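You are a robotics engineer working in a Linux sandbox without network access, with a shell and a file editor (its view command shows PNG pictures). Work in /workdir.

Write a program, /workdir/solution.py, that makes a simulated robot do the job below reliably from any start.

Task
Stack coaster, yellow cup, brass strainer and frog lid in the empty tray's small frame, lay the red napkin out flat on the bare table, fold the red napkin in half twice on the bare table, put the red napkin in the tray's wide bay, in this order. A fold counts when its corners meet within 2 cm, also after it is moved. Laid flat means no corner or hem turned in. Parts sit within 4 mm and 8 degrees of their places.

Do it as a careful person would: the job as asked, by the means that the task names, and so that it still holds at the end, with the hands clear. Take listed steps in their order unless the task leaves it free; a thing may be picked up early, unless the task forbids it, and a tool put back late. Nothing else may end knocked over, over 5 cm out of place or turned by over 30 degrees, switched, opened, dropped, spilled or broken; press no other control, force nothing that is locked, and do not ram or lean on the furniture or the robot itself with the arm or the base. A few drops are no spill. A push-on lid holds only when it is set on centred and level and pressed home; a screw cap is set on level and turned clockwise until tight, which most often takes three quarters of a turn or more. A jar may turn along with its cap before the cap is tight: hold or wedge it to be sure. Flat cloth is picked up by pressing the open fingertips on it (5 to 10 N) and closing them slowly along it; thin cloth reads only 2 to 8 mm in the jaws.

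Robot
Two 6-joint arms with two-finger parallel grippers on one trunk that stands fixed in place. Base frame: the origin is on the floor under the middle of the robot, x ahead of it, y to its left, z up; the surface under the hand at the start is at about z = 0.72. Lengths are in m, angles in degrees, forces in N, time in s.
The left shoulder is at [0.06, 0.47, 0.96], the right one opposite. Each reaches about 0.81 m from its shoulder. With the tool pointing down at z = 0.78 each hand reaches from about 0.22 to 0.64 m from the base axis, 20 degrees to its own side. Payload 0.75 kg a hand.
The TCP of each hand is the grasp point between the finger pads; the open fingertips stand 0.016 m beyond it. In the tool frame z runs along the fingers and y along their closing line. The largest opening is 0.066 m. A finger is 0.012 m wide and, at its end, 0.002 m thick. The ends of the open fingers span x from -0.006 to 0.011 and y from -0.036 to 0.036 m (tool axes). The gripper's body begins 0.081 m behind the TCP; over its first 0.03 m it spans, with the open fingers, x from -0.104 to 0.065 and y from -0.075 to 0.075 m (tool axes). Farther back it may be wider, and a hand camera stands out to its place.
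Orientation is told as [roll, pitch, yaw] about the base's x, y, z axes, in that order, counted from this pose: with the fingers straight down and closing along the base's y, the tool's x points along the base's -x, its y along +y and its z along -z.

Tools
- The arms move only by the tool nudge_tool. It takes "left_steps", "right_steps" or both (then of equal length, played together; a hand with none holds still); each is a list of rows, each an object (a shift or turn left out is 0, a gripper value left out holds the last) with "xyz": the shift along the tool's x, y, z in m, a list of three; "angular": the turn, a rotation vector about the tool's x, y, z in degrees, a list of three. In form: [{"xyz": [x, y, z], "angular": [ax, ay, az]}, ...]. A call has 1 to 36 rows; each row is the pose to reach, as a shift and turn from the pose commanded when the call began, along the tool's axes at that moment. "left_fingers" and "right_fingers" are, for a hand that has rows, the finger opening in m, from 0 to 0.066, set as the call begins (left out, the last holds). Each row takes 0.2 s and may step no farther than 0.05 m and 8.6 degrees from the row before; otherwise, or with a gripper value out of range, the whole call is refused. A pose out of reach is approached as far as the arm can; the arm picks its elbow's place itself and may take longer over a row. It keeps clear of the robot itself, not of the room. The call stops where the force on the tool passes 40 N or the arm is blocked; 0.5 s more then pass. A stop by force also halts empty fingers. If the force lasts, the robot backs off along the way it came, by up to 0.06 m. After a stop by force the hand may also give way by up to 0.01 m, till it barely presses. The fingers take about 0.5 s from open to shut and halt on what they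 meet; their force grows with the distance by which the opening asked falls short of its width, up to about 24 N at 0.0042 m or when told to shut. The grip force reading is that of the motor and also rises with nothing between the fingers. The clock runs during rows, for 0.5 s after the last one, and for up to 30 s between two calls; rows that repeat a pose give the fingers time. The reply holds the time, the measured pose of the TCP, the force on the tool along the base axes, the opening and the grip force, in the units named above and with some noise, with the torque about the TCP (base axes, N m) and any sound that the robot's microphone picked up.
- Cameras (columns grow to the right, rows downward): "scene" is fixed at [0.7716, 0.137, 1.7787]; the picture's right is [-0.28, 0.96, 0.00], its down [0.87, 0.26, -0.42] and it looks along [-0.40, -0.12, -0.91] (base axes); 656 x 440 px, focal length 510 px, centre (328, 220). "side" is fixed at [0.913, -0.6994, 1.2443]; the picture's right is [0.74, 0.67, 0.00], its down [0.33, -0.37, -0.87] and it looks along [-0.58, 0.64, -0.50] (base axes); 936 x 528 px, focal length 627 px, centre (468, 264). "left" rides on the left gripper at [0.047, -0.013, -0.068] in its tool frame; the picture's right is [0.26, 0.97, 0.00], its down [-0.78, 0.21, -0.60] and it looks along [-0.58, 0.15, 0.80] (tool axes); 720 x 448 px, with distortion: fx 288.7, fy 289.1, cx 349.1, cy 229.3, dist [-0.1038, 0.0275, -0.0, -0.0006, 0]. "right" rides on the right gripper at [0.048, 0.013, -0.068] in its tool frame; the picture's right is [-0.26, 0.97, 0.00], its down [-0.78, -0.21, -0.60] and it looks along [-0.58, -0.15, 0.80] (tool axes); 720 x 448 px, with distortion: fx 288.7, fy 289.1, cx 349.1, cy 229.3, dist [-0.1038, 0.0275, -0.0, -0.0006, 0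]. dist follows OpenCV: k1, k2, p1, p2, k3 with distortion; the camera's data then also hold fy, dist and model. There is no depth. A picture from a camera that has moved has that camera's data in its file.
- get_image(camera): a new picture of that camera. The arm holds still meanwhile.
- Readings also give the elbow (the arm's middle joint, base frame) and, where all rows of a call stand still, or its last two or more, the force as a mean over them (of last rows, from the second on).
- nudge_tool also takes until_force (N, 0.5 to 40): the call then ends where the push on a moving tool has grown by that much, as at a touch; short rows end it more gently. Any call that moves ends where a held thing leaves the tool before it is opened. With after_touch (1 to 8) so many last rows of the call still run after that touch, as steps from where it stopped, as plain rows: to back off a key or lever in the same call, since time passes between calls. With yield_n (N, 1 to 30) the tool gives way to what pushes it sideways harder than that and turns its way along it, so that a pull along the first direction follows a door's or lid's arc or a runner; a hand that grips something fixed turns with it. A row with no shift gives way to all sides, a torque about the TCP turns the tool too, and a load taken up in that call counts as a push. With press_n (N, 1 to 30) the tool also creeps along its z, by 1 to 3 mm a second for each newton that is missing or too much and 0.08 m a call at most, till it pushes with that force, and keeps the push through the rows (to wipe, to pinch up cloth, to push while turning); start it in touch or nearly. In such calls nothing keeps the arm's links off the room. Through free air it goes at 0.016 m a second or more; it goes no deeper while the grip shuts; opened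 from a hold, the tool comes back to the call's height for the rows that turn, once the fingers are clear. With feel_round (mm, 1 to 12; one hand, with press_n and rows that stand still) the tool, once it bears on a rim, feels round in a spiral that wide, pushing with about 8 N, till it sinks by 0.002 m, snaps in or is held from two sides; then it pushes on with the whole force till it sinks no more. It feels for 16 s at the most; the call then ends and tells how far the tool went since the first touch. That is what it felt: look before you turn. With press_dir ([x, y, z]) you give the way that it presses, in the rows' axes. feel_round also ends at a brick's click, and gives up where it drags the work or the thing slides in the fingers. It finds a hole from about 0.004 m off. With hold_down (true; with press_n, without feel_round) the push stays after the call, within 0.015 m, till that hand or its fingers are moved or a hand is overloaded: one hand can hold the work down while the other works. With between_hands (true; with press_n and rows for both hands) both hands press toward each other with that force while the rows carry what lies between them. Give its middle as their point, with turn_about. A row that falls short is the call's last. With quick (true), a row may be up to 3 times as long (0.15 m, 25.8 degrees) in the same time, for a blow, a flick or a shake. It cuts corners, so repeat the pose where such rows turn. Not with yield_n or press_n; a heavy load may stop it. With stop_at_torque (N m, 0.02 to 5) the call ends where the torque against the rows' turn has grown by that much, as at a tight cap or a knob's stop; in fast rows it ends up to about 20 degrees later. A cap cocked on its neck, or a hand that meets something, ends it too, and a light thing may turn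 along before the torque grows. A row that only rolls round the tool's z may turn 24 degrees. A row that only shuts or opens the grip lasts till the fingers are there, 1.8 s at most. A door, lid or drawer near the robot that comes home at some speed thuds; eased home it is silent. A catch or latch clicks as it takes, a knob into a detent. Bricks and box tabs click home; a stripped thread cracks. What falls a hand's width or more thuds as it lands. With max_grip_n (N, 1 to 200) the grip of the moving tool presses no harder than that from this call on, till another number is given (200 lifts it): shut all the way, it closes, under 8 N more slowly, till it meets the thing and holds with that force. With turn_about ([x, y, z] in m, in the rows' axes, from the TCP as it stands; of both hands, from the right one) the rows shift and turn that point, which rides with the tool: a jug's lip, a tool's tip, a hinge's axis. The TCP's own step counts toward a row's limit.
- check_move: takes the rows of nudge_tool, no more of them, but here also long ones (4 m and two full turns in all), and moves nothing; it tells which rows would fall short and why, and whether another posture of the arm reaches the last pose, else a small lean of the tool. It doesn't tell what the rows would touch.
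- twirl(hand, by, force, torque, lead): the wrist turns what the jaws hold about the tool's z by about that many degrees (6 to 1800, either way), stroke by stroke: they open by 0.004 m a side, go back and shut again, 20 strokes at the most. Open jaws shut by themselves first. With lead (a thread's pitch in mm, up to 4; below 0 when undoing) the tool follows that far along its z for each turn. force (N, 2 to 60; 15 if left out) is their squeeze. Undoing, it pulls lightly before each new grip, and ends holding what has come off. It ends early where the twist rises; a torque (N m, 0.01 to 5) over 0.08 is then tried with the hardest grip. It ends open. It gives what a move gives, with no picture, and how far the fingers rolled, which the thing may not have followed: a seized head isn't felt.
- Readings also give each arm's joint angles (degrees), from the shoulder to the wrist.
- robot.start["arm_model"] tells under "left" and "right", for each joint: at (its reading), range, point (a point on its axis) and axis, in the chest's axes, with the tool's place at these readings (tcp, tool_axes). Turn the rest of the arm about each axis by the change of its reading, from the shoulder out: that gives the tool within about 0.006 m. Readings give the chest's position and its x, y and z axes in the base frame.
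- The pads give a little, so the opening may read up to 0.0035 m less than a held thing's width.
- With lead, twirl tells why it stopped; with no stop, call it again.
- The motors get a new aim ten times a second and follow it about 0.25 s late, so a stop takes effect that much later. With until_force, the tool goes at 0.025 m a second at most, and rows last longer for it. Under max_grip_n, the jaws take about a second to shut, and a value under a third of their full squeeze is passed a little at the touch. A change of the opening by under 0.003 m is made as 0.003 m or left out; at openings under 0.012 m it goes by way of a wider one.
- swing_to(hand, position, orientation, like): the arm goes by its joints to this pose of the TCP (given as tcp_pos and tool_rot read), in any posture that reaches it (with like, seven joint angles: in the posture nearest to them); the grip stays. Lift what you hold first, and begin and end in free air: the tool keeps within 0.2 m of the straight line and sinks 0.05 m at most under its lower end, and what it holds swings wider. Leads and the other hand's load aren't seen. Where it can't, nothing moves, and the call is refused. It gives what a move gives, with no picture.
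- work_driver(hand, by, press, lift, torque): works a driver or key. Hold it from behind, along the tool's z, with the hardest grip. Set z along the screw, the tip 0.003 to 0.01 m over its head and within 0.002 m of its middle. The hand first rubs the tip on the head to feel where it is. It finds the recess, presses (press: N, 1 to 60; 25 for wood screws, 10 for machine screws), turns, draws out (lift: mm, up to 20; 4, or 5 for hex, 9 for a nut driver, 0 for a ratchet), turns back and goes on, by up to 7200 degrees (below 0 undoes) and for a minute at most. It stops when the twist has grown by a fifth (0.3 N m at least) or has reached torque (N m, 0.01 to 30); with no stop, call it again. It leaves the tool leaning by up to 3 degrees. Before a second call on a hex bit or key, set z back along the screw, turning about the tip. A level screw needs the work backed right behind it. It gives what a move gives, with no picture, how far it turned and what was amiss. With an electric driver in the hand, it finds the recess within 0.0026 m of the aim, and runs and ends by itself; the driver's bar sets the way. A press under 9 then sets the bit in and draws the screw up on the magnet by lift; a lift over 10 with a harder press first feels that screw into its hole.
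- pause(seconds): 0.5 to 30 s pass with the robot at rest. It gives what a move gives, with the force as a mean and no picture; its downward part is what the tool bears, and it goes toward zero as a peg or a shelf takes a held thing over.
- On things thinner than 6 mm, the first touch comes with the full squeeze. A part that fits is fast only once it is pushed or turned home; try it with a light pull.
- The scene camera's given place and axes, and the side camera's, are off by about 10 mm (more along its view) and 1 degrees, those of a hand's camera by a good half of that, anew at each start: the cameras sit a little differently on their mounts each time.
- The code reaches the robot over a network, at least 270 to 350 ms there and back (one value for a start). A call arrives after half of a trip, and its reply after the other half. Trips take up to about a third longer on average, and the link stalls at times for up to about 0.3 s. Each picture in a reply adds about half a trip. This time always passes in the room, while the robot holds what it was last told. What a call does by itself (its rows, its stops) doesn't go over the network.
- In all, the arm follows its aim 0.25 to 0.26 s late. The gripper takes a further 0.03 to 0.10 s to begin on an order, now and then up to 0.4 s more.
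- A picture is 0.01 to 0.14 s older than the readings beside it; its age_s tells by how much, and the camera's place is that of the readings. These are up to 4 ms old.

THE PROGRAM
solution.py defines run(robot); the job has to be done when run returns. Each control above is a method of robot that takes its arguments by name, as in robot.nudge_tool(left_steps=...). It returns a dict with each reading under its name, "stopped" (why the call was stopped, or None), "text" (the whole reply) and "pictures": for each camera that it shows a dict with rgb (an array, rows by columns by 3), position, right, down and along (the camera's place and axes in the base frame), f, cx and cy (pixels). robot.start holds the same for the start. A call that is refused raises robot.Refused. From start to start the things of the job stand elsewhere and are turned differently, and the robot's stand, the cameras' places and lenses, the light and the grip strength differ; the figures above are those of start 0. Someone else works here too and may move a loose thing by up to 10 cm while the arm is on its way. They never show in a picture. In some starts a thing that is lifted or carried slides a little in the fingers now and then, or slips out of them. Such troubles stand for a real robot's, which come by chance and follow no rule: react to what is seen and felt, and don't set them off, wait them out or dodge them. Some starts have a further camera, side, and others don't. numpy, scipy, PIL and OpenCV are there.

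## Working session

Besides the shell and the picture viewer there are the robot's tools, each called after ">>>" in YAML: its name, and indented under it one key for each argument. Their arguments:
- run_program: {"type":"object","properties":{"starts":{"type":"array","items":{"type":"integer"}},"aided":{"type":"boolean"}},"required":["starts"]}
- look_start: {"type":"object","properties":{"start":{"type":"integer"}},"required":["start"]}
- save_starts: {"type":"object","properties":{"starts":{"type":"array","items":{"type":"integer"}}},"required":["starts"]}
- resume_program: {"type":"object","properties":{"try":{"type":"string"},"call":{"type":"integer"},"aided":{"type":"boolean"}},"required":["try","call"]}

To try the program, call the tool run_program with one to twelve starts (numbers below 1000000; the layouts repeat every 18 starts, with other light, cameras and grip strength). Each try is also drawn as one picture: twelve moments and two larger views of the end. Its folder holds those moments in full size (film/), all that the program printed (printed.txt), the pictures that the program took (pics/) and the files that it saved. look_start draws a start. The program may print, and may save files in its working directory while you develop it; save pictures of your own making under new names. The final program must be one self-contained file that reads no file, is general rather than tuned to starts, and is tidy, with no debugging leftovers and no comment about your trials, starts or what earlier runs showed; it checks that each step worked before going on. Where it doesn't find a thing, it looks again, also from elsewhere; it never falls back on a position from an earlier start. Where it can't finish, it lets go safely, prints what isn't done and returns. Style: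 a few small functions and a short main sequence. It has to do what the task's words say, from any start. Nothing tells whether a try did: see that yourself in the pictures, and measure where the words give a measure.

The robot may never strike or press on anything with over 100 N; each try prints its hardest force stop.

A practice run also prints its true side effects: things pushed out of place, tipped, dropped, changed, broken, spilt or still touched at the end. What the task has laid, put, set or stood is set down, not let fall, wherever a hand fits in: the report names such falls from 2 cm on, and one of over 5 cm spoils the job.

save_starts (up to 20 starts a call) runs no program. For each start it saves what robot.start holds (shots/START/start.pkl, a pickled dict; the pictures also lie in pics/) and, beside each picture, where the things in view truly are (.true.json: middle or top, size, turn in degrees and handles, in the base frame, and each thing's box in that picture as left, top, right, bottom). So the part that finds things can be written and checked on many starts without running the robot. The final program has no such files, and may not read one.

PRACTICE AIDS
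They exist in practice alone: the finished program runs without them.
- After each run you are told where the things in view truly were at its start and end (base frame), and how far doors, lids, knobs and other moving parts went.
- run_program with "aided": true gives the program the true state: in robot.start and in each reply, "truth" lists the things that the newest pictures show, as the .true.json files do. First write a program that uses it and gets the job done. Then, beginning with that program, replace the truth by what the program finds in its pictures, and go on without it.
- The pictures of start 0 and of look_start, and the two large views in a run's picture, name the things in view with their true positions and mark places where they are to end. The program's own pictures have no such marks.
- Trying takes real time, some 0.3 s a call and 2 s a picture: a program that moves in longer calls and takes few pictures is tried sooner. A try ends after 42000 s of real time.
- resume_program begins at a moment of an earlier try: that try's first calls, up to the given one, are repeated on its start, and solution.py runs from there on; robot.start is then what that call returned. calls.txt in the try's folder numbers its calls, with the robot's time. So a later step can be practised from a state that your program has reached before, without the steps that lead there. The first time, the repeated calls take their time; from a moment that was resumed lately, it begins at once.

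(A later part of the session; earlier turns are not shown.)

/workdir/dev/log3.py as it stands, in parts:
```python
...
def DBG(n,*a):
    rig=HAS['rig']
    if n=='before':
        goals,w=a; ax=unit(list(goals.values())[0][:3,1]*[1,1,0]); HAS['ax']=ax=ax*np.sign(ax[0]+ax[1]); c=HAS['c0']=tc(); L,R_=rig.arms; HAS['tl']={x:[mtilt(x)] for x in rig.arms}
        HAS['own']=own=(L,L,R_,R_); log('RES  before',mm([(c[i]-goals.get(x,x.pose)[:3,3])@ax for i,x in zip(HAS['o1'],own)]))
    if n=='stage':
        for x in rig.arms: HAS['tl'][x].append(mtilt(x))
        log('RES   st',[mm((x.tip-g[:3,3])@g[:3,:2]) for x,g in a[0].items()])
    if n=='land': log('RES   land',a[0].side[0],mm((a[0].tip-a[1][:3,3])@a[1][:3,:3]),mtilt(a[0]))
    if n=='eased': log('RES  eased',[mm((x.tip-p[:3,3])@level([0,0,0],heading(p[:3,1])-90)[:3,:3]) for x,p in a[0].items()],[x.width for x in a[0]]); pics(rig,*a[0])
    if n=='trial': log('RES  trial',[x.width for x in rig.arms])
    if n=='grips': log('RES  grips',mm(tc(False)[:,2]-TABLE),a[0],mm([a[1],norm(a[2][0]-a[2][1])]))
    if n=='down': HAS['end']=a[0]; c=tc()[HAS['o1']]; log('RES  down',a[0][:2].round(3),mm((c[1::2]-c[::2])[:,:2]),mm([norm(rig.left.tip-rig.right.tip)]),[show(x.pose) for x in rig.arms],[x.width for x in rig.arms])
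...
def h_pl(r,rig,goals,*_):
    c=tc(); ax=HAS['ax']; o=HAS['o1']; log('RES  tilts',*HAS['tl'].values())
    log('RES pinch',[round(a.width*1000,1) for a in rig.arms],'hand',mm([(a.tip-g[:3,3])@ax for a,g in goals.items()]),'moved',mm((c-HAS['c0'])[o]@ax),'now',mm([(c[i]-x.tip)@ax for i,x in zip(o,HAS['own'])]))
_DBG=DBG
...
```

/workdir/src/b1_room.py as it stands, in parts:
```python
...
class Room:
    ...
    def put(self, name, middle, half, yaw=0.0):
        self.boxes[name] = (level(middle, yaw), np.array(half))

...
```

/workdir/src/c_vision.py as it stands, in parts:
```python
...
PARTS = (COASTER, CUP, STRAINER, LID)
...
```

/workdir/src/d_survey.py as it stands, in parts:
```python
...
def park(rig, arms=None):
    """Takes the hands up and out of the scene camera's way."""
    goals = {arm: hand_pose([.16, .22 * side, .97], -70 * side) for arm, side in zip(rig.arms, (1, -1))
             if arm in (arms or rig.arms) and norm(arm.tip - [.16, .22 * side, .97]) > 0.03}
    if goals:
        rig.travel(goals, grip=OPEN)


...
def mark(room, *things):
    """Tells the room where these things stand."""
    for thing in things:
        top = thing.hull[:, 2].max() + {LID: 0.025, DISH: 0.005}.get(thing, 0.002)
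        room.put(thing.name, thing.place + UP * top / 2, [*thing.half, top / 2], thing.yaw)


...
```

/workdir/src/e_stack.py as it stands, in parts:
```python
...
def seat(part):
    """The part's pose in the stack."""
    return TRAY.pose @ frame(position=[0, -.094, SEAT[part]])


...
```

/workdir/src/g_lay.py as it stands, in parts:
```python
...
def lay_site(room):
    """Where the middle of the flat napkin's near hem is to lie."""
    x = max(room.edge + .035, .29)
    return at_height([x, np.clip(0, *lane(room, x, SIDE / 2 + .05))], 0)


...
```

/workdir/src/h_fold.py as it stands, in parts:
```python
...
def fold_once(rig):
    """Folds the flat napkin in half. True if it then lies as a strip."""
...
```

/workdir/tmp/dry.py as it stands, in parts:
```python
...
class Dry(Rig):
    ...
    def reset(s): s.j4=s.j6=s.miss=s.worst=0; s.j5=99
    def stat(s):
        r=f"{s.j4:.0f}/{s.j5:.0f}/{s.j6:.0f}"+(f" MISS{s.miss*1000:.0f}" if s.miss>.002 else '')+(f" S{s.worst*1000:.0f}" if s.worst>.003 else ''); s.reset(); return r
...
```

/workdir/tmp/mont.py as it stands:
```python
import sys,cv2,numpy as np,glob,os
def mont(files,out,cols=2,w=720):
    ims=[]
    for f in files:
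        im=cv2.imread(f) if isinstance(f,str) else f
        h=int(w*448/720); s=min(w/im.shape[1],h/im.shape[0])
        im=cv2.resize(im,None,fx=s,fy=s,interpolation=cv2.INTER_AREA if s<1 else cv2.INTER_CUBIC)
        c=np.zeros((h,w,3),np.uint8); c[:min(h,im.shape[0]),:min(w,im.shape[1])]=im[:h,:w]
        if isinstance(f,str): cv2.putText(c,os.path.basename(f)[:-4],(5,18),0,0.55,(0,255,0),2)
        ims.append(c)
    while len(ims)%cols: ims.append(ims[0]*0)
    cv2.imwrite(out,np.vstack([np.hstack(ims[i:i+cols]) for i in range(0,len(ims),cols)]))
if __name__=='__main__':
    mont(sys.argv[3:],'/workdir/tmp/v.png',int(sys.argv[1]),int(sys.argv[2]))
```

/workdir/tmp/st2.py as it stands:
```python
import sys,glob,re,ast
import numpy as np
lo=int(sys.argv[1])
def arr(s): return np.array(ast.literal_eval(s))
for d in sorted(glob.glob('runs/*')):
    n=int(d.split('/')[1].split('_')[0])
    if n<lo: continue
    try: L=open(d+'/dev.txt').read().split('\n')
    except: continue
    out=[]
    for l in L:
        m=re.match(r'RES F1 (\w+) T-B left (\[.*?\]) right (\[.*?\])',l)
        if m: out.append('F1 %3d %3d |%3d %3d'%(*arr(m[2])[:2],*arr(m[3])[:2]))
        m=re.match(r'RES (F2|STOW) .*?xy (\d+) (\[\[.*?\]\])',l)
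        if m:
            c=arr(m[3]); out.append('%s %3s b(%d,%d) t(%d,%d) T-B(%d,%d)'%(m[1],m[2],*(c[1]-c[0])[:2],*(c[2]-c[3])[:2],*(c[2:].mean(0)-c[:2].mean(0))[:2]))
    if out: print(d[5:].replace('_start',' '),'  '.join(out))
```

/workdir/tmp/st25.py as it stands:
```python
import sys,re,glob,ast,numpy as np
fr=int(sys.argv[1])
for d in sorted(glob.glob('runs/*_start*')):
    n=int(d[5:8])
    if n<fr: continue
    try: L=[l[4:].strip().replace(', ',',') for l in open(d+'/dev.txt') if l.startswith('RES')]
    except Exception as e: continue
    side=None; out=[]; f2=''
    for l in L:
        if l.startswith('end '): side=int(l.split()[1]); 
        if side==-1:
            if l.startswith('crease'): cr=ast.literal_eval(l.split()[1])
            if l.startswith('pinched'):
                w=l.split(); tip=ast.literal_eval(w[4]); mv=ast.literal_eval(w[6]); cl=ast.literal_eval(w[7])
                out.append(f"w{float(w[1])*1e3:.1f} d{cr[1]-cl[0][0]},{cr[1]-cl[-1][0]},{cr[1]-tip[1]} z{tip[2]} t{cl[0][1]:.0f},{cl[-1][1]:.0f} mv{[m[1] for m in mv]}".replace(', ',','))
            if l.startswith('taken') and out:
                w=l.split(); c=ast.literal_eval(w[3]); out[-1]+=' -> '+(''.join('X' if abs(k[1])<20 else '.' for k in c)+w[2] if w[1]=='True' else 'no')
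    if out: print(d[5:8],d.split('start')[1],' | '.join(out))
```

```bash
cd /workdir && cat tmp/dry.py tmp/lib.py | head -50; cat > tmp/dry5.py <<'E'
import sys,os; sys.path.insert(0,'tmp')
import lib
from dry import *
C={}; OUT=[]
class FO(Outline):
    def __init__(s,*a):
        c=C['c']; s.rim=np.vstack([np.linspace(c[k],c[(k+1)%4],268) for k in range(4)]); s.real=np.ones(len(s.rim),bool); s.middle=c.mean(0); s.area=.07
lib.Outline=FO; lib.overview=lambda r,*a:FO(); lib.has_cloth=lambda *a:True
def dbg(n,*a):
    if n=='grips': OUT.append(str(a[0])+' %.1f'%(a[1]*1000))
    if n in('ridge','trial','hang','down'): OUT.append(n+' '+C['r'].stat())
    if n=='ridge':
        for arm in a[0]: arm.width=.0017
lib.DBG=dbg
for n in map(int,sys.argv[1:] or range(18)):
    r=C['r']=Dry(n); OUT.clear()
    for p in PARTS: p.put(seat(p)); mark(r.room,p)
    try:
        park(r); r.reset(); s=lay_site(r.room); C['c']=s+np.array([[-.012,.131,.003],[-.012,-.131,.003],[.256,-.131,.003],[.256,.131,.003]])
        fold_once(r)
    except Trouble as e: OUT.append(str(e)+r.stat())
    print(n,' | '.join(OUT))
E
time python3 tmp/dry5.py 2 5 6 9 10 12 16
```

```text
import sys,os; sys.path.insert(0,'tmp')
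from lib import *
class Dry(Rig):
    def __init__(s,n):
        Rig.__init__(s,Fake(startof(n))); T=truth(n); s.reset()
        for k,th in NAMES.items():
            th.put(level([*T[k]['centre'][:2],TABLE],wrap(T[k]['yaw']+90,90 if th is DISH else 180)))
        mark(s.room,TRAY,DISH); s.room.edge=TRAY.place[0]-.128; s.room.put('crate',at_height(TRAY.place+[.344,.231,0],.155),[.203,.203,.158])
    def reset(s): s.j4=s.j6=s.miss=s.worst=0; s.j5=99
    def stat(s):
        r=f"{s.j4:.0f}/{s.j5:.0f}/{s.j6:.0f}"+(f" MISS{s.miss*1000:.0f}" if s.miss>.002 else '')+(f" S{s.worst*1000:.0f}" if s.worst>.003 else ''); s.reset(); return r
    def ease(s,*a,**k):
        e,w=Rig.ease(s,*a,**k)
        if not any(a[1]): return e,w
        s.worst=max(s.worst,w)
        if w>.003 and not k.get('alone') and os.environ.get('V'):
            for i,g in enumerate(e):
                G={**now(s.arms),**g}; P={x:p[None] for x,p in G.items()}; W={x:x.width for x in G}; t=s.room.strain(P,W,G)[0]
                if t.max()>.003:
                    nb=len(Room.RADII); names=['span','near','bend','roll','wedge','elbow']+['table']*(nb-6)+[f'{b}{j}' for b in s.room.boxes for j in range(nb)]
                    names=[x.side[0]+':'+n for x in G for n in names]+[f'arms{j}' for j in range(nb)]
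                    print('   ',i,len(e),[(names[j],round(t[j]*1000)) for j in np.argsort(-t)[:3]],[(p[:3,3].round(3).tolist(),round(heading(p[:3,1])-90),round(np.degrees(np.arccos(-p[2,2]))),round(heading(p[:3,2]))) for p in G.values()])
        return e,w
    def move(s,*st,speed=.14,grip=None,**k):
        for g in fill([now(st[0]),*st],.02,4):
            for a,p in g.items():
                a.joints,m=a.solve(p,a.joints); d=np.degrees(a.joints); s.miss=max(s.miss,m); s.j4=max(s.j4,abs(d[3])); s.j5=min(s.j5,d[4]); s.j6=max(s.j6,abs(d[5]))
                if grip is not None: a.width=max(grip,.003)
        return True
    def stay(s,arms,rows=1,grip=None,**k):
        for a in arms:
            if grip is not None: a.width=.053 if k.get('max_grip_n')==22 else max(grip,.003)
    def look(s,arm=None): return None
    def send(s,rows,grip,o): s.stay(list(rows),grip=grip)
def still_there(*a): return True
def in_hand(*a): pass
if __name__=='__main__':
  import lib; lib.still_there=still_there; lib.in_hand=in_hand
  for n in map(int,sys.argv[1:] or range(18)):
    r=Dry(n); o=[]
    try:
        park(r); tour(r); o.append('tour '+r.stat()); mark(r.room,*PARTS)
        for p in PARTS:
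            del r.room.boxes[p.name]; c,*plan=plan_grip(r,p,p.pose,seat(p))
            if c>=NO_WAY: o.append(p.name[:3]+' NOWAY'); p.put(seat(p))
            else: shift(r,p,seat(p),*plan); o.append(f"{p.name[:3]} {plan[0].side[0]}{plan[1]},{plan[2]:.0f},{plan[3]:.0f} "+r.stat())
            mark(r.room,p)
        park(r); r.reset()
        class O: middle=DISH.place
        lib.overview=lambda *a:O; draw_out(r,lay_site(r.room)); o.append('draw '+r.stat()+str(r.right.tip[:2].round(2)))
2 [15 15] 0.0 | ridge 15/49/65 | ridge 14/45/62 | trial 15/53/66 | hang 15/52/69 S33 | down 73/19/69
5 [15 15] 0.0 | ridge 19/35/66 | ridge 16/39/59 | trial 18/37/66 | hang 17/41/70 S21 | down 84/18/70
6 [15 15] 0.0 | ridge 18/37/61 | ridge 18/37/63 | trial 17/39/63 | hang 17/42/62 S8 | down 97/18/61
9 [10 15] 0.0 | ridge 7/54/50 | ridge 24/32/80 | trial 23/34/79 | hang 21/38/78 | down 69/18/69
10 [15 15] 0.0 | ridge 12/49/50 | ridge 25/32/81 | trial 23/34/80 | hang 21/38/78 | down 62/18/69
12 [-15  35] 0.0 | ridge 14/50/70 | ridge 38/27/76 | trial 38/48/77 | hang 37/40/75 S13 | down 69/18/89
16 [15 15] 0.0 | ridge 14/43/52 | ridge 22/33/73 | trial 21/35/73 | hang 19/39/71 S4 | down 68/17/62
real	1m27.541s
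user	1m27.463s
sys	0m0.112s
```

>>> run_program:
  starts: [398,399,400,401,402,403,404,405,406,407,408,412]
  aided: true

```text
start 398: the program ran to its end; ended at 681 s after 374 calls; force stops 0; side effects: none; picture: runs/249_start398/film.png
truly, at the start (base frame, m): wooden coaster middle [0.743, 0.305, 0.728], turned 52.0 degrees; yellow guest cup middle [0.667, 0.168, 0.745], turned 4.0 degrees; brass strainer middle [0.491, 0.064, 0.736], turned -88.0 degrees; frog lid middle [0.484, 0.175, 0.737], turned -159.0 degrees; red napkin middle [0.527, -0.272, 0.738], its own corners [[0.443, -0.208, 0.749], [0.455, -0.345, 0.748], [0.613, -0.337, 0.725], [0.591, -0.188, 0.73]], 31% lying open; bare table top [0.593, 0.09, 0.72], turned -90.0 degrees; tray's wide bay top [0.485, 0.414, 0.726], turned -90.0 degrees; guest tray middle [0.485, 0.37, 0.728], turned -90.0 degrees; bamboo dish middle [0.53, -0.273, 0.731], turned -83.0 degrees
truly, at the end (base frame, m): wooden coaster middle [0.487, 0.276, 0.734], turned 90.0 degrees; yellow guest cup middle [0.486, 0.275, 0.765], turned -53.0 degrees; brass strainer middle [0.487, 0.275, 0.784], turned -69.0 degrees; frog lid middle [0.486, 0.274, 0.811], turned 161.0 degrees; red napkin middle [0.492, 0.42, 0.733], its own corners [[0.568, 0.488, 0.729], [0.564, 0.469, 0.727], [0.567, 0.468, 0.734], [0.57, 0.458, 0.728]], 26% lying open; bare table top [0.593, 0.09, 0.72], turned -90.0 degrees; tray's wide bay top [0.485, 0.414, 0.726], turned -90.0 degrees; guest tray middle [0.486, 0.37, 0.728], turned -90.0 degrees
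truly, parts that move: tea scale tare button slides from 0 (shut) to 2 (open) mm: -0 at the start, -0 to -0 on the way, -0 at the end

start 399: the program ran to its end; ended at 702 s after 389 calls; force stops 0; side effects: none; picture: runs/249_start399/film.png
truly, at the start (base frame, m): wooden coaster middle [0.629, 0.334, 0.728], turned -34.0 degrees; yellow guest cup middle [0.627, 0.224, 0.745], turned -83.0 degrees; brass strainer middle [0.566, 0.04, 0.736], turned 46.0 degrees; frog lid middle [0.452, 0.105, 0.737], turned -124.0 degrees; red napkin middle [0.468, -0.21, 0.738], its own corners [[0.384, -0.147, 0.749], [0.396, -0.284, 0.748], [0.555, -0.275, 0.725], [0.531, -0.126, 0.73]], 31% lying open; bare table top [0.543, 0.09, 0.72], turned -90.0 degrees; tray's wide bay top [0.435, 0.414, 0.726], turned -90.0 degrees; guest tray middle [0.435, 0.37, 0.728], turned -90.0 degrees; spare wooden slat middle [0.742, 0.435, 0.886], turned -90.0 degrees; white tea cup middle [0.752, 0.508, 0.872], turned 145.0 degrees; bamboo dish middle [0.471, -0.211, 0.731], turned -82.0 degrees; purple-banded tea cup middle [0.715, 0.585, 0.876], turned 171.0 degrees
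truly, at the end (base frame, m): wooden coaster middle [0.436, 0.276, 0.734], turned 90.0 degrees; yellow guest cup middle [0.435, 0.276, 0.765], turned -117.0 degrees; brass strainer middle [0.435, 0.277, 0.784], turned 7.0 degrees; frog lid middle [0.436, 0.278, 0.811], turned -97.0 degrees; red napkin middle [0.445, 0.409, 0.731], its own corners [[0.518, 0.483, 0.745], [0.509, 0.445, 0.732], [0.511, 0.461, 0.748], [0.514, 0.462, 0.744]], 26% lying open; bare table top [0.543, 0.09, 0.72], turned -90.0 degrees; tray's wide bay top [0.435, 0.414, 0.726], turned -90.0 degrees; guest tray middle [0.435, 0.37, 0.728], turned -90.0 degrees; bamboo dish middle [0.471, -0.211, 0.731], turned -82.0 degrees

start 400: the program ran to its end; ended at 675 s after 359 calls; force stops 0; side effects: none; picture: runs/249_start400/film.png
truly, at the start (base frame, m): wooden coaster middle [0.579, 0.25, 0.728], turned 118.0 degrees; yellow guest cup middle [0.596, 0.135, 0.745], turned -98.0 degrees; brass strainer middle [0.511, 0.093, 0.736], turned 33.0 degrees; frog lid middle [0.367, -0.012, 0.737], turned 26.0 degrees; red napkin middle [0.424, -0.329, 0.738], its own corners [[0.364, -0.242, 0.749], [0.333, -0.376, 0.748], [0.486, -0.417, 0.725], [0.511, -0.268, 0.73]], 31% lying open; bare table top [0.493, 0.04, 0.72], turned -90.0 degrees; tray's wide bay top [0.385, 0.364, 0.726], turned -90.0 degrees; bamboo dish middle [0.427, -0.33, 0.731], turned -101.0 degrees; guest tray middle [0.385, 0.32, 0.728], turned -90.0 degrees; spare wooden slat middle [0.692, 0.385, 0.886], turned -90.0 degrees; white tea cup middle [0.702, 0.458, 0.872], turned 145.0 degrees
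truly, at the end (base frame, m): wooden coaster middle [0.386, 0.226, 0.734], turned -90.0 degrees; yellow guest cup middle [0.386, 0.226, 0.765], turned -133.0 degrees; brass strainer middle [0.385, 0.226, 0.784], turned 37.0 degrees; frog lid middle [0.385, 0.226, 0.811], turned 77.0 degrees; red napkin middle [0.396, 0.373, 0.732], its own corners [[0.474, 0.428, 0.727], [0.461, 0.442, 0.727], [0.464, 0.425, 0.732], [0.468, 0.43, 0.727]], 26% lying open; bare table top [0.493, 0.04, 0.72], turned -90.0 degrees; tray's wide bay top [0.385, 0.364, 0.726], turned -90.0 degrees; guest tray middle [0.385, 0.32, 0.728], turned -90.0 degrees; bamboo dish middle [0.427, -0.33, 0.731], turned -101.0 degrees
truly, parts that move: tea scale tare button slides from 0 (shut) to 2 (open) mm: -0 at the start, -0 to -0 on the way, -0 at the end

start 401: the program ran to its end; ended at 689 s after 395 calls; force stops 0; side effects: none; picture: runs/249_start401/film.png
truly, at the start (base frame, m): wooden coaster middle [0.535, 0.364, 0.728], turned 7.0 degrees; yellow guest cup middle [0.655, 0.22, 0.745], turned 102.0 degrees; brass strainer middle [0.438, 0.171, 0.736], turned 28.0 degrees; frog lid middle [0.332, 0.219, 0.737], turned -62.0 degrees; red napkin middle [0.416, -0.261, 0.738], its own corners [[0.35, -0.178, 0.749], [0.328, -0.314, 0.748], [0.483, -0.345, 0.725], [0.498, -0.195, 0.73]], 31% lying open; bare table top [0.493, 0.14, 0.72], turned -90.0 degrees; tray's wide bay top [0.385, 0.464, 0.726], turned -90.0 degrees; guest tray middle [0.385, 0.42, 0.728], turned -90.0 degrees; bamboo dish middle [0.419, -0.262, 0.731], turned -97.0 degrees; spare wooden slat middle [0.691, 0.485, 0.886], turned -90.0 degrees
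truly, at the end (base frame, m): wooden coaster middle [0.384, 0.325, 0.734], turned 90.0 degrees; yellow guest cup middle [0.385, 0.325, 0.765], turned 49.0 degrees; brass strainer middle [0.386, 0.325, 0.784], turned 42.0 degrees; frog lid middle [0.386, 0.325, 0.811], turned -23.0 degrees; red napkin middle [0.394, 0.464, 0.731], its own corners [[0.455, 0.546, 0.731], [0.458, 0.493, 0.73], [0.452, 0.532, 0.742], [0.457, 0.528, 0.734]], 27% lying open; bare table top [0.493, 0.14, 0.72], turned -90.0 degrees; tray's wide bay top [0.385, 0.464, 0.726], turned -90.0 degrees; bamboo dish middle [0.419, -0.262, 0.731], turned -97.0 degrees; guest tray middle [0.385, 0.42, 0.728], turned -90.0 degrees

start 402: the program ran to its end; ended at 743 s after 436 calls; force stops 1, the hardest at 42 N; side effects: none; picture: runs/249_start402/film.png
truly, at the start (base frame, m): wooden coaster middle [0.521, 0.301, 0.728], turned -104.0 degrees; yellow guest cup middle [0.517, 0.064, 0.745], turned 151.0 degrees; brass strainer middle [0.365, 0.107, 0.736], turned -150.0 degrees; frog lid middle [0.296, 0.016, 0.737], turned 139.0 degrees; red napkin middle [0.418, -0.284, 0.738], its own corners [[0.331, -0.224, 0.749], [0.35, -0.361, 0.748], [0.507, -0.345, 0.725], [0.477, -0.197, 0.73]], 31% lying open; bare table top [0.443, 0.04, 0.72], turned -90.0 degrees; tray's wide bay top [0.335, 0.364, 0.726], turned -90.0 degrees; guest tray middle [0.335, 0.32, 0.728], turned -90.0 degrees; bamboo dish middle [0.421, -0.285, 0.731], turned -80.0 degrees; spare wooden slat middle [0.642, 0.385, 0.886], turned -90.0 degrees; white tea cup middle [0.652, 0.458, 0.872], turned 145.0 degrees; white-rimmed tasting cup middle [0.745, 0.153, 0.754], turned -160.0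 degrees; purple-banded tea cup middle [0.615, 0.535, 0.876], turned 171.0 degrees; two-frog rock figurine middle [0.731, 0.423, 0.823], turned -90.0 degrees
truly, at the end (base frame, m): wooden coaster middle [0.336, 0.222, 0.734], turned -90.0 degrees; yellow guest cup middle [0.336, 0.222, 0.765], turned 121.0 degrees; brass strainer middle [0.336, 0.221, 0.784], turned -117.0 degrees; frog lid middle [0.336, 0.221, 0.811], turned -139.0 degrees; red napkin middle [0.342, 0.356, 0.73], its own corners [[0.402, 0.44, 0.736], [0.405, 0.427, 0.728], [0.398, 0.419, 0.734], [0.401, 0.424, 0.732]], 27% lying open; bare table top [0.443, 0.04, 0.72], turned -90.0 degrees; tray's wide bay top [0.335, 0.36, 0.726], turned -90.0 degrees; guest tray middle [0.336, 0.316, 0.728], turned -90.0 degrees; bamboo dish middle [0.421, -0.285, 0.731], turned -80.0 degrees
truly, parts that move: tea scale tare button slides from 0 (shut) to 2 (open) mm: -0 at the start, -0 to -0 on the way, -0 at the end

start 403: the program ran to its end; ended at 1206 s after 680 calls; force stops 0; side effects: none; picture: runs/249_start403/film.png
truly, at the start (base frame, m): wooden coaster middle [0.594, 0.277, 0.728], turned -64.0 degrees; yellow guest cup middle [0.617, 0.148, 0.745], turned 167.0 degrees; brass strainer middle [0.501, 0.061, 0.736], turned 85.0 degrees; frog lid middle [0.324, 0.02, 0.737], turned 76.0 degrees; red napkin middle [0.499, -0.266, 0.738], its own corners [[0.482, -0.162, 0.749], [0.396, -0.269, 0.748], [0.516, -0.373, 0.725], [0.603, -0.25, 0.73]], 31% lying open; bare table top [0.493, 0.04, 0.72], turned -90.0 degrees; tray's wide bay top [0.385, 0.364, 0.726], turned -90.0 degrees; bamboo dish middle [0.5, -0.269, 0.731], turned -127.0 degrees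; guest tray middle [0.385, 0.32, 0.728], turned -90.0 degrees
truly, at the end (base frame, m): wooden coaster middle [0.385, 0.223, 0.734], turned 90.0 degrees; yellow guest cup middle [0.386, 0.223, 0.765], turned 113.0 degrees; brass strainer middle [0.387, 0.222, 0.784], turned 88.0 degrees; frog lid middle [0.387, 0.222, 0.811], turned 126.0 degrees; red napkin middle [0.383, 0.356, 0.733], its own corners [[0.456, 0.449, 0.729], [0.453, 0.43, 0.728], [0.429, 0.404, 0.733], [0.465, 0.379, 0.727]], 29% lying open; bare table top [0.493, 0.04, 0.72], turned -90.0 degrees; tray's wide bay top [0.386, 0.36, 0.726], turned -90.0 degrees; guest tray middle [0.386, 0.316, 0.728], turned -90.0 degrees; bamboo dish middle [0.5, -0.269, 0.731], turned -127.0 degrees
truly, parts that move: tea scale tare button slides from 0 (shut) to 2 (open) mm: -0 at the start, -0 to -0 on the way, -0 at the end

start 404: the program ran to its end; ended at 709 s after 384 calls; force stops 0; side effects: none; picture: runs/249_start404/film.png
truly, at the start (base frame, m): wooden coaster middle [0.657, 0.248, 0.728], turned 128.0 degrees; yellow guest cup middle [0.572, 0.064, 0.745], turned -69.0 degrees; brass strainer middle [0.431, 0.086, 0.736], turned 15.0 degrees; frog lid middle [0.372, -0.037, 0.737], turned 28.0 degrees; red napkin middle [0.461, -0.353, 0.738], its own corners [[0.388, -0.277, 0.749], [0.378, -0.414, 0.748], [0.536, -0.43, 0.725], [0.537, -0.28, 0.73]], 31% lying open; bare table top [0.493, 0.04, 0.72], turned -90.0 degrees; tray's wide bay top [0.385, 0.364, 0.726], turned -90.0 degrees; guest tray middle [0.385, 0.32, 0.728], turned -90.0 degrees; bamboo dish middle [0.464, -0.354, 0.731], turned -92.0 degrees; spare wooden slat middle [0.692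, 0.385, 0.886], turned -90.0 degrees; white tea cup middle [0.702, 0.458, 0.872], turned 145.0 degrees
truly, at the end (base frame, m): wooden coaster middle [0.385, 0.225, 0.734], turned 90.0 degrees; yellow guest cup middle [0.384, 0.226, 0.765], turned -107.0 degrees; brass strainer middle [0.385, 0.225, 0.784], turned 24.0 degrees; frog lid middle [0.384, 0.224, 0.811], turned 89.0 degrees; red napkin middle [0.397, 0.381, 0.731], its own corners [[0.46, 0.454, 0.737], [0.474, 0.439, 0.73], [0.464, 0.432, 0.734], [0.464, 0.439, 0.733]], 26% lying open; bare table top [0.493, 0.04, 0.72], turned -90.0 degrees; tray's wide bay top [0.385, 0.364, 0.726], turned -90.0 degrees; guest tray middle [0.385, 0.32, 0.728], turned -90.0 degrees; bamboo dish middle [0.464, -0.354, 0.731], turned -92.0 degrees
truly, parts that move: tea scale tare button slides from 0 (shut) to 2 (open) mm: -0 at the start, -0 to -0 on the way, -0 at the end

start 405: the program ran to its end; ended at 866 s after 462 calls; force stops 0; side effects: none; picture: runs/249_start405/film.png
truly, at the start (base frame, m): wooden coaster middle [0.688, 0.188, 0.728], turned -2.0 degrees; yellow guest cup middle [0.61, -0.067, 0.745], turned -25.0 degrees; brass strainer middle [0.486, -0.085, 0.736], turned -78.0 degrees; frog lid middle [0.357, -0.051, 0.737], turned 148.0 degrees; red napkin middle [0.455, -0.385, 0.738], its own corners [[0.392, -0.301, 0.749], [0.366, -0.436, 0.748], [0.521, -0.471, 0.725], [0.539, -0.322, 0.73]], 32% lying open; bare table top [0.493, -0.06, 0.72], turned -90.0 degrees; tray's wide bay top [0.385, 0.264, 0.726], turned -90.0 degrees; bamboo dish middle [0.458, -0.387, 0.731], turned -98.0 degrees; guest tray middle [0.385, 0.22, 0.728], turned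 -90.0 degrees; box lid middle [0.62, -0.63, 0.806], turned -85.0 degrees; gift box middle [0.62, -0.63, 0.768], turned -85.0 degrees; tea serving jug middle [0.813, -0.369, 0.764], turned -130.0 degrees; spare wooden slat middle [0.691, 0.285, 0.886], turned -90.0 degrees
truly, at the end (base frame, m): wooden coaster middle [0.385, 0.126, 0.734], turned 90.0 degrees; yellow guest cup middle [0.384, 0.127, 0.765], turned 1.0 degrees; brass strainer middle [0.384, 0.125, 0.784], turned -39.0 degrees; frog lid middle [0.385, 0.125, 0.811], turned 133.0 degrees; red napkin middle [0.387, 0.275, 0.738], its own corners [[0.469, 0.322, 0.73], [0.458, 0.319, 0.727], [0.47, 0.287, 0.733], [0.457, 0.315, 0.75]], 22% lying open; bare table top [0.493, -0.06, 0.72], turned -90.0 degrees; tray's wide bay top [0.385, 0.265, 0.726], turned -90.0 degrees; guest tray middle [0.385, 0.221, 0.728], turned -90.0 degrees; bamboo dish middle [0.458, -0.387, 0.731], turned -98.0 degrees
truly, parts that move: tea scale tare button slides from 0 (shut) to 2 (open) mm: -0 at the start, -0 to -0 on the way, -0 at the end

start 406: the program ran to its end; ended at 684 s after 351 calls; force stops 0; side effects: none; picture: runs/249_start406/film.png
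truly, at the start (base frame, m): wooden coaster middle [0.609, 0.159, 0.728], turned -112.0 degrees; yellow guest cup middle [0.548, 0.054, 0.745], turned -56.0 degrees; brass strainer middle [0.45, -0.07, 0.736], turned -137.0 degrees; frog lid middle [0.358, -0.062, 0.737], turned 112.0 degrees; red napkin middle [0.438, -0.402, 0.738], its own corners [[0.39, -0.308, 0.749], [0.342, -0.437, 0.748], [0.489, -0.497, 0.725], [0.532, -0.353, 0.73]], 31% lying open; bare table top [0.493, -0.06, 0.72], turned -90.0 degrees; tray's wide bay top [0.385, 0.264, 0.726], turned -90.0 degrees; bamboo dish middle [0.441, -0.404, 0.731], turned -108.0 degrees; guest tray middle [0.385, 0.22, 0.728], turned -90.0 degrees
truly, at the end (base frame, m): wooden coaster middle [0.385, 0.126, 0.734], turned -90.0 degrees; yellow guest cup middle [0.384, 0.126, 0.765], turned -31.0 degrees; brass strainer middle [0.384, 0.126, 0.784], turned 159.0 degrees; frog lid middle [0.384, 0.127, 0.811], turned 49.0 degrees; red napkin middle [0.398, -0.089, 0.726], its own corners [[0.453, 0.008, 0.729], [0.278, 0.019, 0.721], [0.28, -0.23, 0.723], [0.547, -0.196, 0.724]], 75% lying open; bare table top [0.493, -0.06, 0.72], turned -90.0 degrees; tray's wide bay top [0.385, 0.264, 0.726], turned -90.0 degrees; bamboo dish middle [0.441, -0.404, 0.731], turned -108.0 degrees; guest tray middle [0.385, 0.22, 0.728], turned -90.0 degrees

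start 407: the program ran to its end; ended at 665 s after 364 calls; force stops 0; side effects: none; picture: runs/249_start407/film.png
truly, at the start (base frame, m): wooden coaster middle [0.56, 0.356, 0.728], turned -164.0 degrees; yellow guest cup middle [0.623, 0.19, 0.745], turned 65.0 degrees; brass strainer middle [0.452, 0.204, 0.736], turned 111.0 degrees; frog lid middle [0.376, 0.208, 0.737], turned -87.0 degrees; red napkin middle [0.473, -0.171, 0.738], its own corners [[0.427, -0.076, 0.749], [0.376, -0.204, 0.748], [0.52, -0.268, 0.725], [0.568, -0.125, 0.73]], 31% lying open; bare table top [0.493, 0.14, 0.72], turned -90.0 degrees; tray's wide bay top [0.385, 0.464, 0.726], turned -90.0 degrees; guest tray middle [0.385, 0.42, 0.728], turned -90.0 degrees; bamboo dish middle [0.475, -0.173, 0.731], turned -110.0 degrees; spare wooden slat middle [0.692, 0.485, 0.886], turned -90.0 degrees
truly, at the end (base frame, m): wooden coaster middle [0.386, 0.324, 0.734], turned -90.0 degrees; yellow guest cup middle [0.385, 0.324, 0.765], turned 27.0 degrees; brass strainer middle [0.385, 0.325, 0.784], turned 121.0 degrees; frog lid middle [0.385, 0.324, 0.811], turned -53.0 degrees; red napkin middle [0.398, 0.463, 0.731], its own corners [[0.467, 0.528, 0.728], [0.468, 0.522, 0.727], [0.461, 0.526, 0.734], [0.462, 0.534, 0.727]], 26% lying open; bare table top [0.493, 0.14, 0.72], turned -90.0 degrees; tray's wide bay top [0.385, 0.462, 0.726], turned -90.0 degrees; guest tray middle [0.386, 0.418, 0.728], turned -90.0 degrees; bamboo dish middle [0.475, -0.173, 0.731], turned -110.0 degrees
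truly, parts that move: tea scale tare button slides from 0 (shut) to 2 (open) mm: -0 at the start, -0 to -0 on the way, -0 at the end

start 408: the program ran to its end; ended at 612 s after 305 calls; force stops 0; side effects: none; picture: runs/249_start408/film.png
truly, at the start (base frame, m): wooden coaster middle [0.642, 0.348, 0.728], turned 148.0 degrees; yellow guest cup middle [0.649, 0.216, 0.745], turned 34.0 degrees; brass strainer middle [0.412, 0.226, 0.736], turned 47.0 degrees; frog lid middle [0.557, 0.168, 0.737], turned 86.0 degrees; red napkin middle [0.606, -0.19, 0.738], its own corners [[0.508, -0.15, 0.749], [0.556, -0.28, 0.748], [0.706, -0.231, 0.725], [0.646, -0.093, 0.73]], 32% lying open; bare table top [0.593, 0.14, 0.72], turned -90.0 degrees; tray's wide bay top [0.485, 0.464, 0.726], turned -90.0 degrees; bamboo dish middle [0.609, -0.19, 0.731], turned -68.0 degrees
truly, at the end (base frame, m): wooden coaster middle [0.486, 0.325, 0.734], turned -90.0 degrees; yellow guest cup middle [0.485, 0.325, 0.765], turned 5.0 degrees; brass strainer middle [0.485, 0.326, 0.784], turned 62.0 degrees; frog lid middle [0.485, 0.326, 0.811], turned 109.0 degrees; red napkin middle [0.438, 0.074, 0.731], its own corners [[0.607, 0.153, 0.722], [0.342, 0.198, 0.724], [0.353, -0.013, 0.721], [0.452, -0.039, 0.721]], 61% lying open; bare table top [0.593, 0.14, 0.72], turned -90.0 degrees; tray's wide bay top [0.485, 0.464, 0.726], turned -90.0 degrees; guest tray middle [0.485, 0.42, 0.728], turned -90.0 degrees; bamboo dish middle [0.609, -0.19, 0.731], turned -68.0 degrees

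start 412: the program ran to its end; ended at 701 s after 387 calls; force stops 0; side effects: none; picture: runs/249_start412/film.png
truly, at the start (base frame, m): wooden coaster middle [0.504, 0.226, 0.728], turned 80.0 degrees; yellow guest cup middle [0.518, -0.031, 0.745], turned -127.0 degrees; brass strainer middle [0.461, 0.059, 0.736], turned -8.0 degrees; frog lid middle [0.292, 0.017, 0.737], turned 68.0 degrees; red napkin middle [0.444, -0.344, 0.738], its own corners [[0.369, -0.27, 0.749], [0.364, -0.408, 0.748], [0.522, -0.419, 0.725], [0.518, -0.268, 0.73]], 31% lying open; bare table top [0.443, -0.01, 0.72], turned -90.0 degrees; tray's wide bay top [0.335, 0.314, 0.726], turned -90.0 degrees; guest tray middle [0.335, 0.27, 0.728], turned -90.0 degrees; bamboo dish middle [0.447, -0.345, 0.731], turned -90.0 degrees; spare wooden slat middle [0.641, 0.335, 0.886], turned -90.0 degrees
truly, at the end (base frame, m): wooden coaster middle [0.335, 0.175, 0.734], turned 90.0 degrees; yellow guest cup middle [0.333, 0.174, 0.765], turned -158.0 degrees; brass strainer middle [0.332, 0.174, 0.784], turned 34.0 degrees; frog lid middle [0.333, 0.175, 0.811], turned -129.0 degrees; red napkin middle [0.345, 0.313, 0.73], its own corners [[0.411, 0.386, 0.727], [0.415, 0.372, 0.727], [0.407, 0.378, 0.729], [0.41, 0.382, 0.728]], 26% lying open; bare table top [0.443, -0.01, 0.72], turned -90.0 degrees; tray's wide bay top [0.335, 0.314, 0.726], turned -90.0 degrees; guest tray middle [0.335, 0.27, 0.728], turned -90.0 degrees; bamboo dish middle [0.447, -0.345, 0.731], turned -90.0 degrees
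truly, parts that move: tea scale tare button slides from 0 (shut) to 2 (open) mm: -0 at the start, -0 to -0 on the way, -0 at the end
```

```bash
cd /workdir; cp -r src bak/src_249; python3 tmp/st2.py 249 | cut -c1-220; for d in runs/249_*; do echo -n "${d:14} "; grep "RES pinch\|RES  hang\|RES F1\|RES  before\|Trouble\|RES Error" $d/dev.txt | sed -e 's/RES  before/bef/; s/RES pinch//; s/hand.*moved/mv/; s/ now .*/ | /; s/RES  hang.* z / z/; s/RES F1.*T-B/F1/' | tr -d '\n,' | cut -c1-330; echo; done; python3 tmp/st25.py 249 | cut -c1-250
```

```text
249 398 F1  12  20 | 21  27  F2  23 b(7,19) t(4,-11) T-B(13,-5)  STOW  30 b(4,19) t(3,-10) T-B(2,-15)
249 399 F1   9  39 |  5  17  F2  42 b(6,42) t(-1,-4) T-B(6,5)  STOW  39 b(9,38) t(3,1) T-B(-1,-2)
249 400 F1   8   8 |  3   3  F2  17 b(10,6) t(-14,12) T-B(0,-1)  STOW  19 b(13,-14) t(4,5) T-B(-1,-7)
249 401 F1   9  42 | 16  30  F2  48 b(4,48) t(-2,-7) T-B(12,14)  STOW  53 b(-3,53) t(5,-4) T-B(-2,10)
249 402 F1  12  10 |  9  22  F2  15 b(9,13) t(1,4) T-B(5,-6)  STOW  21 b(-3,13) t(3,5) T-B(-5,-12)
249 403 F1  29  -9 |  8  -3  F2  46 b(30,-6) t(-12,15) T-B(18,-14)  STOW  70 b(3,19) t(36,-25) T-B(-7,-48)
249 404 F1   4  11 | 11  16  F2  11 b(1,11) t(-2,0) T-B(-2,0)  STOW  22 b(-14,15) t(0,7) T-B(-3,-11)
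249 405 F1  10  11 |  0  25  F2  40 b(8,6) t(-22,35) T-B(0,-9)  STOW  35 b(11,3) t(-13,28) T-B(0,-19)
249 407 F1   3   8 |  7  10  F2  17 b(5,5) t(-15,10) T-B(-3,7)  STOW  13 b(-1,6) t(1,8) T-B(-7,5)
249 412 F1   7  10 |  8  13  F2  11 b(4,11) t(-6,7) T-B(4,1)  STOW  14 b(-4,15) t(3,5) T-B(-4,1)
398 bef [-132 135 223 493] [1.7 65.9] mv [17 -12 -1 0] | bef [-117 122 -135 137] [1.7 1.8] mv [-1 4 12 -27] |  z[33 29 44 35] [233]F1 left [12 20 4] right [21 27 3]

399 bef [-124 133 158 428] [1.6 65.8] mv [6 -14 0 0] | bef [-118 118 -134 136] [1.6 1.6] mv [3 4 13 -13] |  z[38 35 32 36] [250]F1 left [9 39 -3] right [5 17 5]

400 bef [-134 137 122 393] [1.7 65.5] mv [13 -13 0 0] | bef [-121 125 -136 135] [1.7 1.7] mv [-1 1 12 -12] |  z[34 36 27 28] [252]F1 left [8 8 3] right [3 3 8]

401 bef [-124 134 134 405] [1.7 65.8] mv [25 -11 0 0] | bef [-100 121 -134 138] [1.7 1.7] mv [-2 3 13 -15] |  z[37 36 36 36] [226]F1 left [9 42 0] right [16 30 9]

402 bef [-132 136 130 399] [1.6 65.6] mv [15 -11 -2 1] | bef [-117 125 -135 138] [1.6 1.6] mv [0 3 16 -24] |  z[28 22 43 35] [230]F1 left [12 10 4] right [9 22 0]

403 bef [-130 138 138 407] [0.0 65.6] mv [9 1 -1 0] | bef [-124 136 137 408] [0.0 65.6] mv [6 1 -1 0] | bef [-118 136 136 408] [1.8 65.6] mv [14 -1 -3 0] | bef [-102 137 -134 140] [1.8 1.8] mv [0 3 12 -14] |  z[51 26 28 29] [252]F1 left [29 -9 3] right [8 -3 8]

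404 bef [-134 139 129 398] [0.0 65.7] mv [0 0 1 0] | bef [-134 138 130 399] [1.7 65.7] mv [11 -14 -1 0] | bef [-123 124 -136 134] [1.7 1.7] mv [-1 2 13 -14] |  z[28 33 36 32] [251]F1 left [4 11 7] right [11 16 0]

405 bef [-126 133 128 394] [1.8 65.5] mv [10 -12 0 0] | bef [-115 123 -130 136] [1.8 1.6] mv [-1 2 16 -17] |  z[34 32 36 46] [249]F1 left [10 11 5] right [0 25 10]

406 RES lay_out Trouble the napkin does not lie flatRES Trouble the napkin does not lie flat

407 bef [-131 138 119 388] [1.7 66.0] mv [9 -15 0 2] | bef [-121 124 -131 140] [1.7 1.7] mv [1 1 14 -13] |  z[28 28 32 35] [254]F1 left [3 8 0] right [7 10 9]

408 RES lay_out Trouble the napkin does not lie flatRES Trouble the napkin does not lie flat

412 bef [-132 140 131 396] [1.9 66.0] mv [16 -12 -4 1] | bef [-118 127 -131 138] [1.9 1.9] mv [-3 1 11 -14] |  z[26 27 29 28] [256]F1 left [7 10 3] right [8 13 4]

249 398 w2.7 d12,22,23 z8 t-11,-14 mv[-9,-8,-5,-1] -> XXXX[0.0027,0.0027]
249 399 w2.0 d12,18,23 z12 t-11,-12 mv[-6,-8,-7,-5] -> XXXX[0.0026,0.002]
249 400 w2.4 d10,16,17 z5 t-11,-12 mv[-4,-4,-7,-1] -> XXXX[0.0024,0.0024]
249 401 w2.5 d8,14,15 z7 t-11,-13 mv[2,-1,2,8] -> XXXX[0.0025,0.0025]
249 402 w2.4 d12,19,19 z6 t-11,-13 mv[-3,-3,-3,-3] -> XXXX[0.0027,0.0024]
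249 403 w1.9 d12,18,22 z12 t-11,-13 mv[-5,-6,-5,1] -> no | w2.2 d12,21,24 z8 t-9,-12 mv[-12,-12,-11,-1] -> ..XX[0.0018,0.0021] | w1.6 d10,14,16 z8 t-5,-7 mv[-2,-1,0,7] -> ..XX[0.0019,0.0016] | w1.0 d11,14,15 z7 t-7,-9 mv[-5,-5,-2,3] -> ..XX[0.0014,0.
249 404 w2.0 d13,20,22 z6 t-11,-13 mv[-6,-6,-6,-5] -> XXXX[0.0023,0.002]
249 405 w1.8 d8,18,18 z3 t-11,-13 mv[-6,-4,14,4] -> no | w1.8 d13,18,21 z9 t-9,-10 mv[-7,-8,-14,-8] -> XXXX[0.0032,0.0018]
249 407 w2.1 d13,16,20 z7 t-11,-12 mv[-6,-6,-5,1] -> XXXX[0.0023,0.0021]
249 412 w2.2 d12,17,19 z6 t-11,-12 mv[-2,-2,1,4] -> XXXX[0.0025,0.0022]
```

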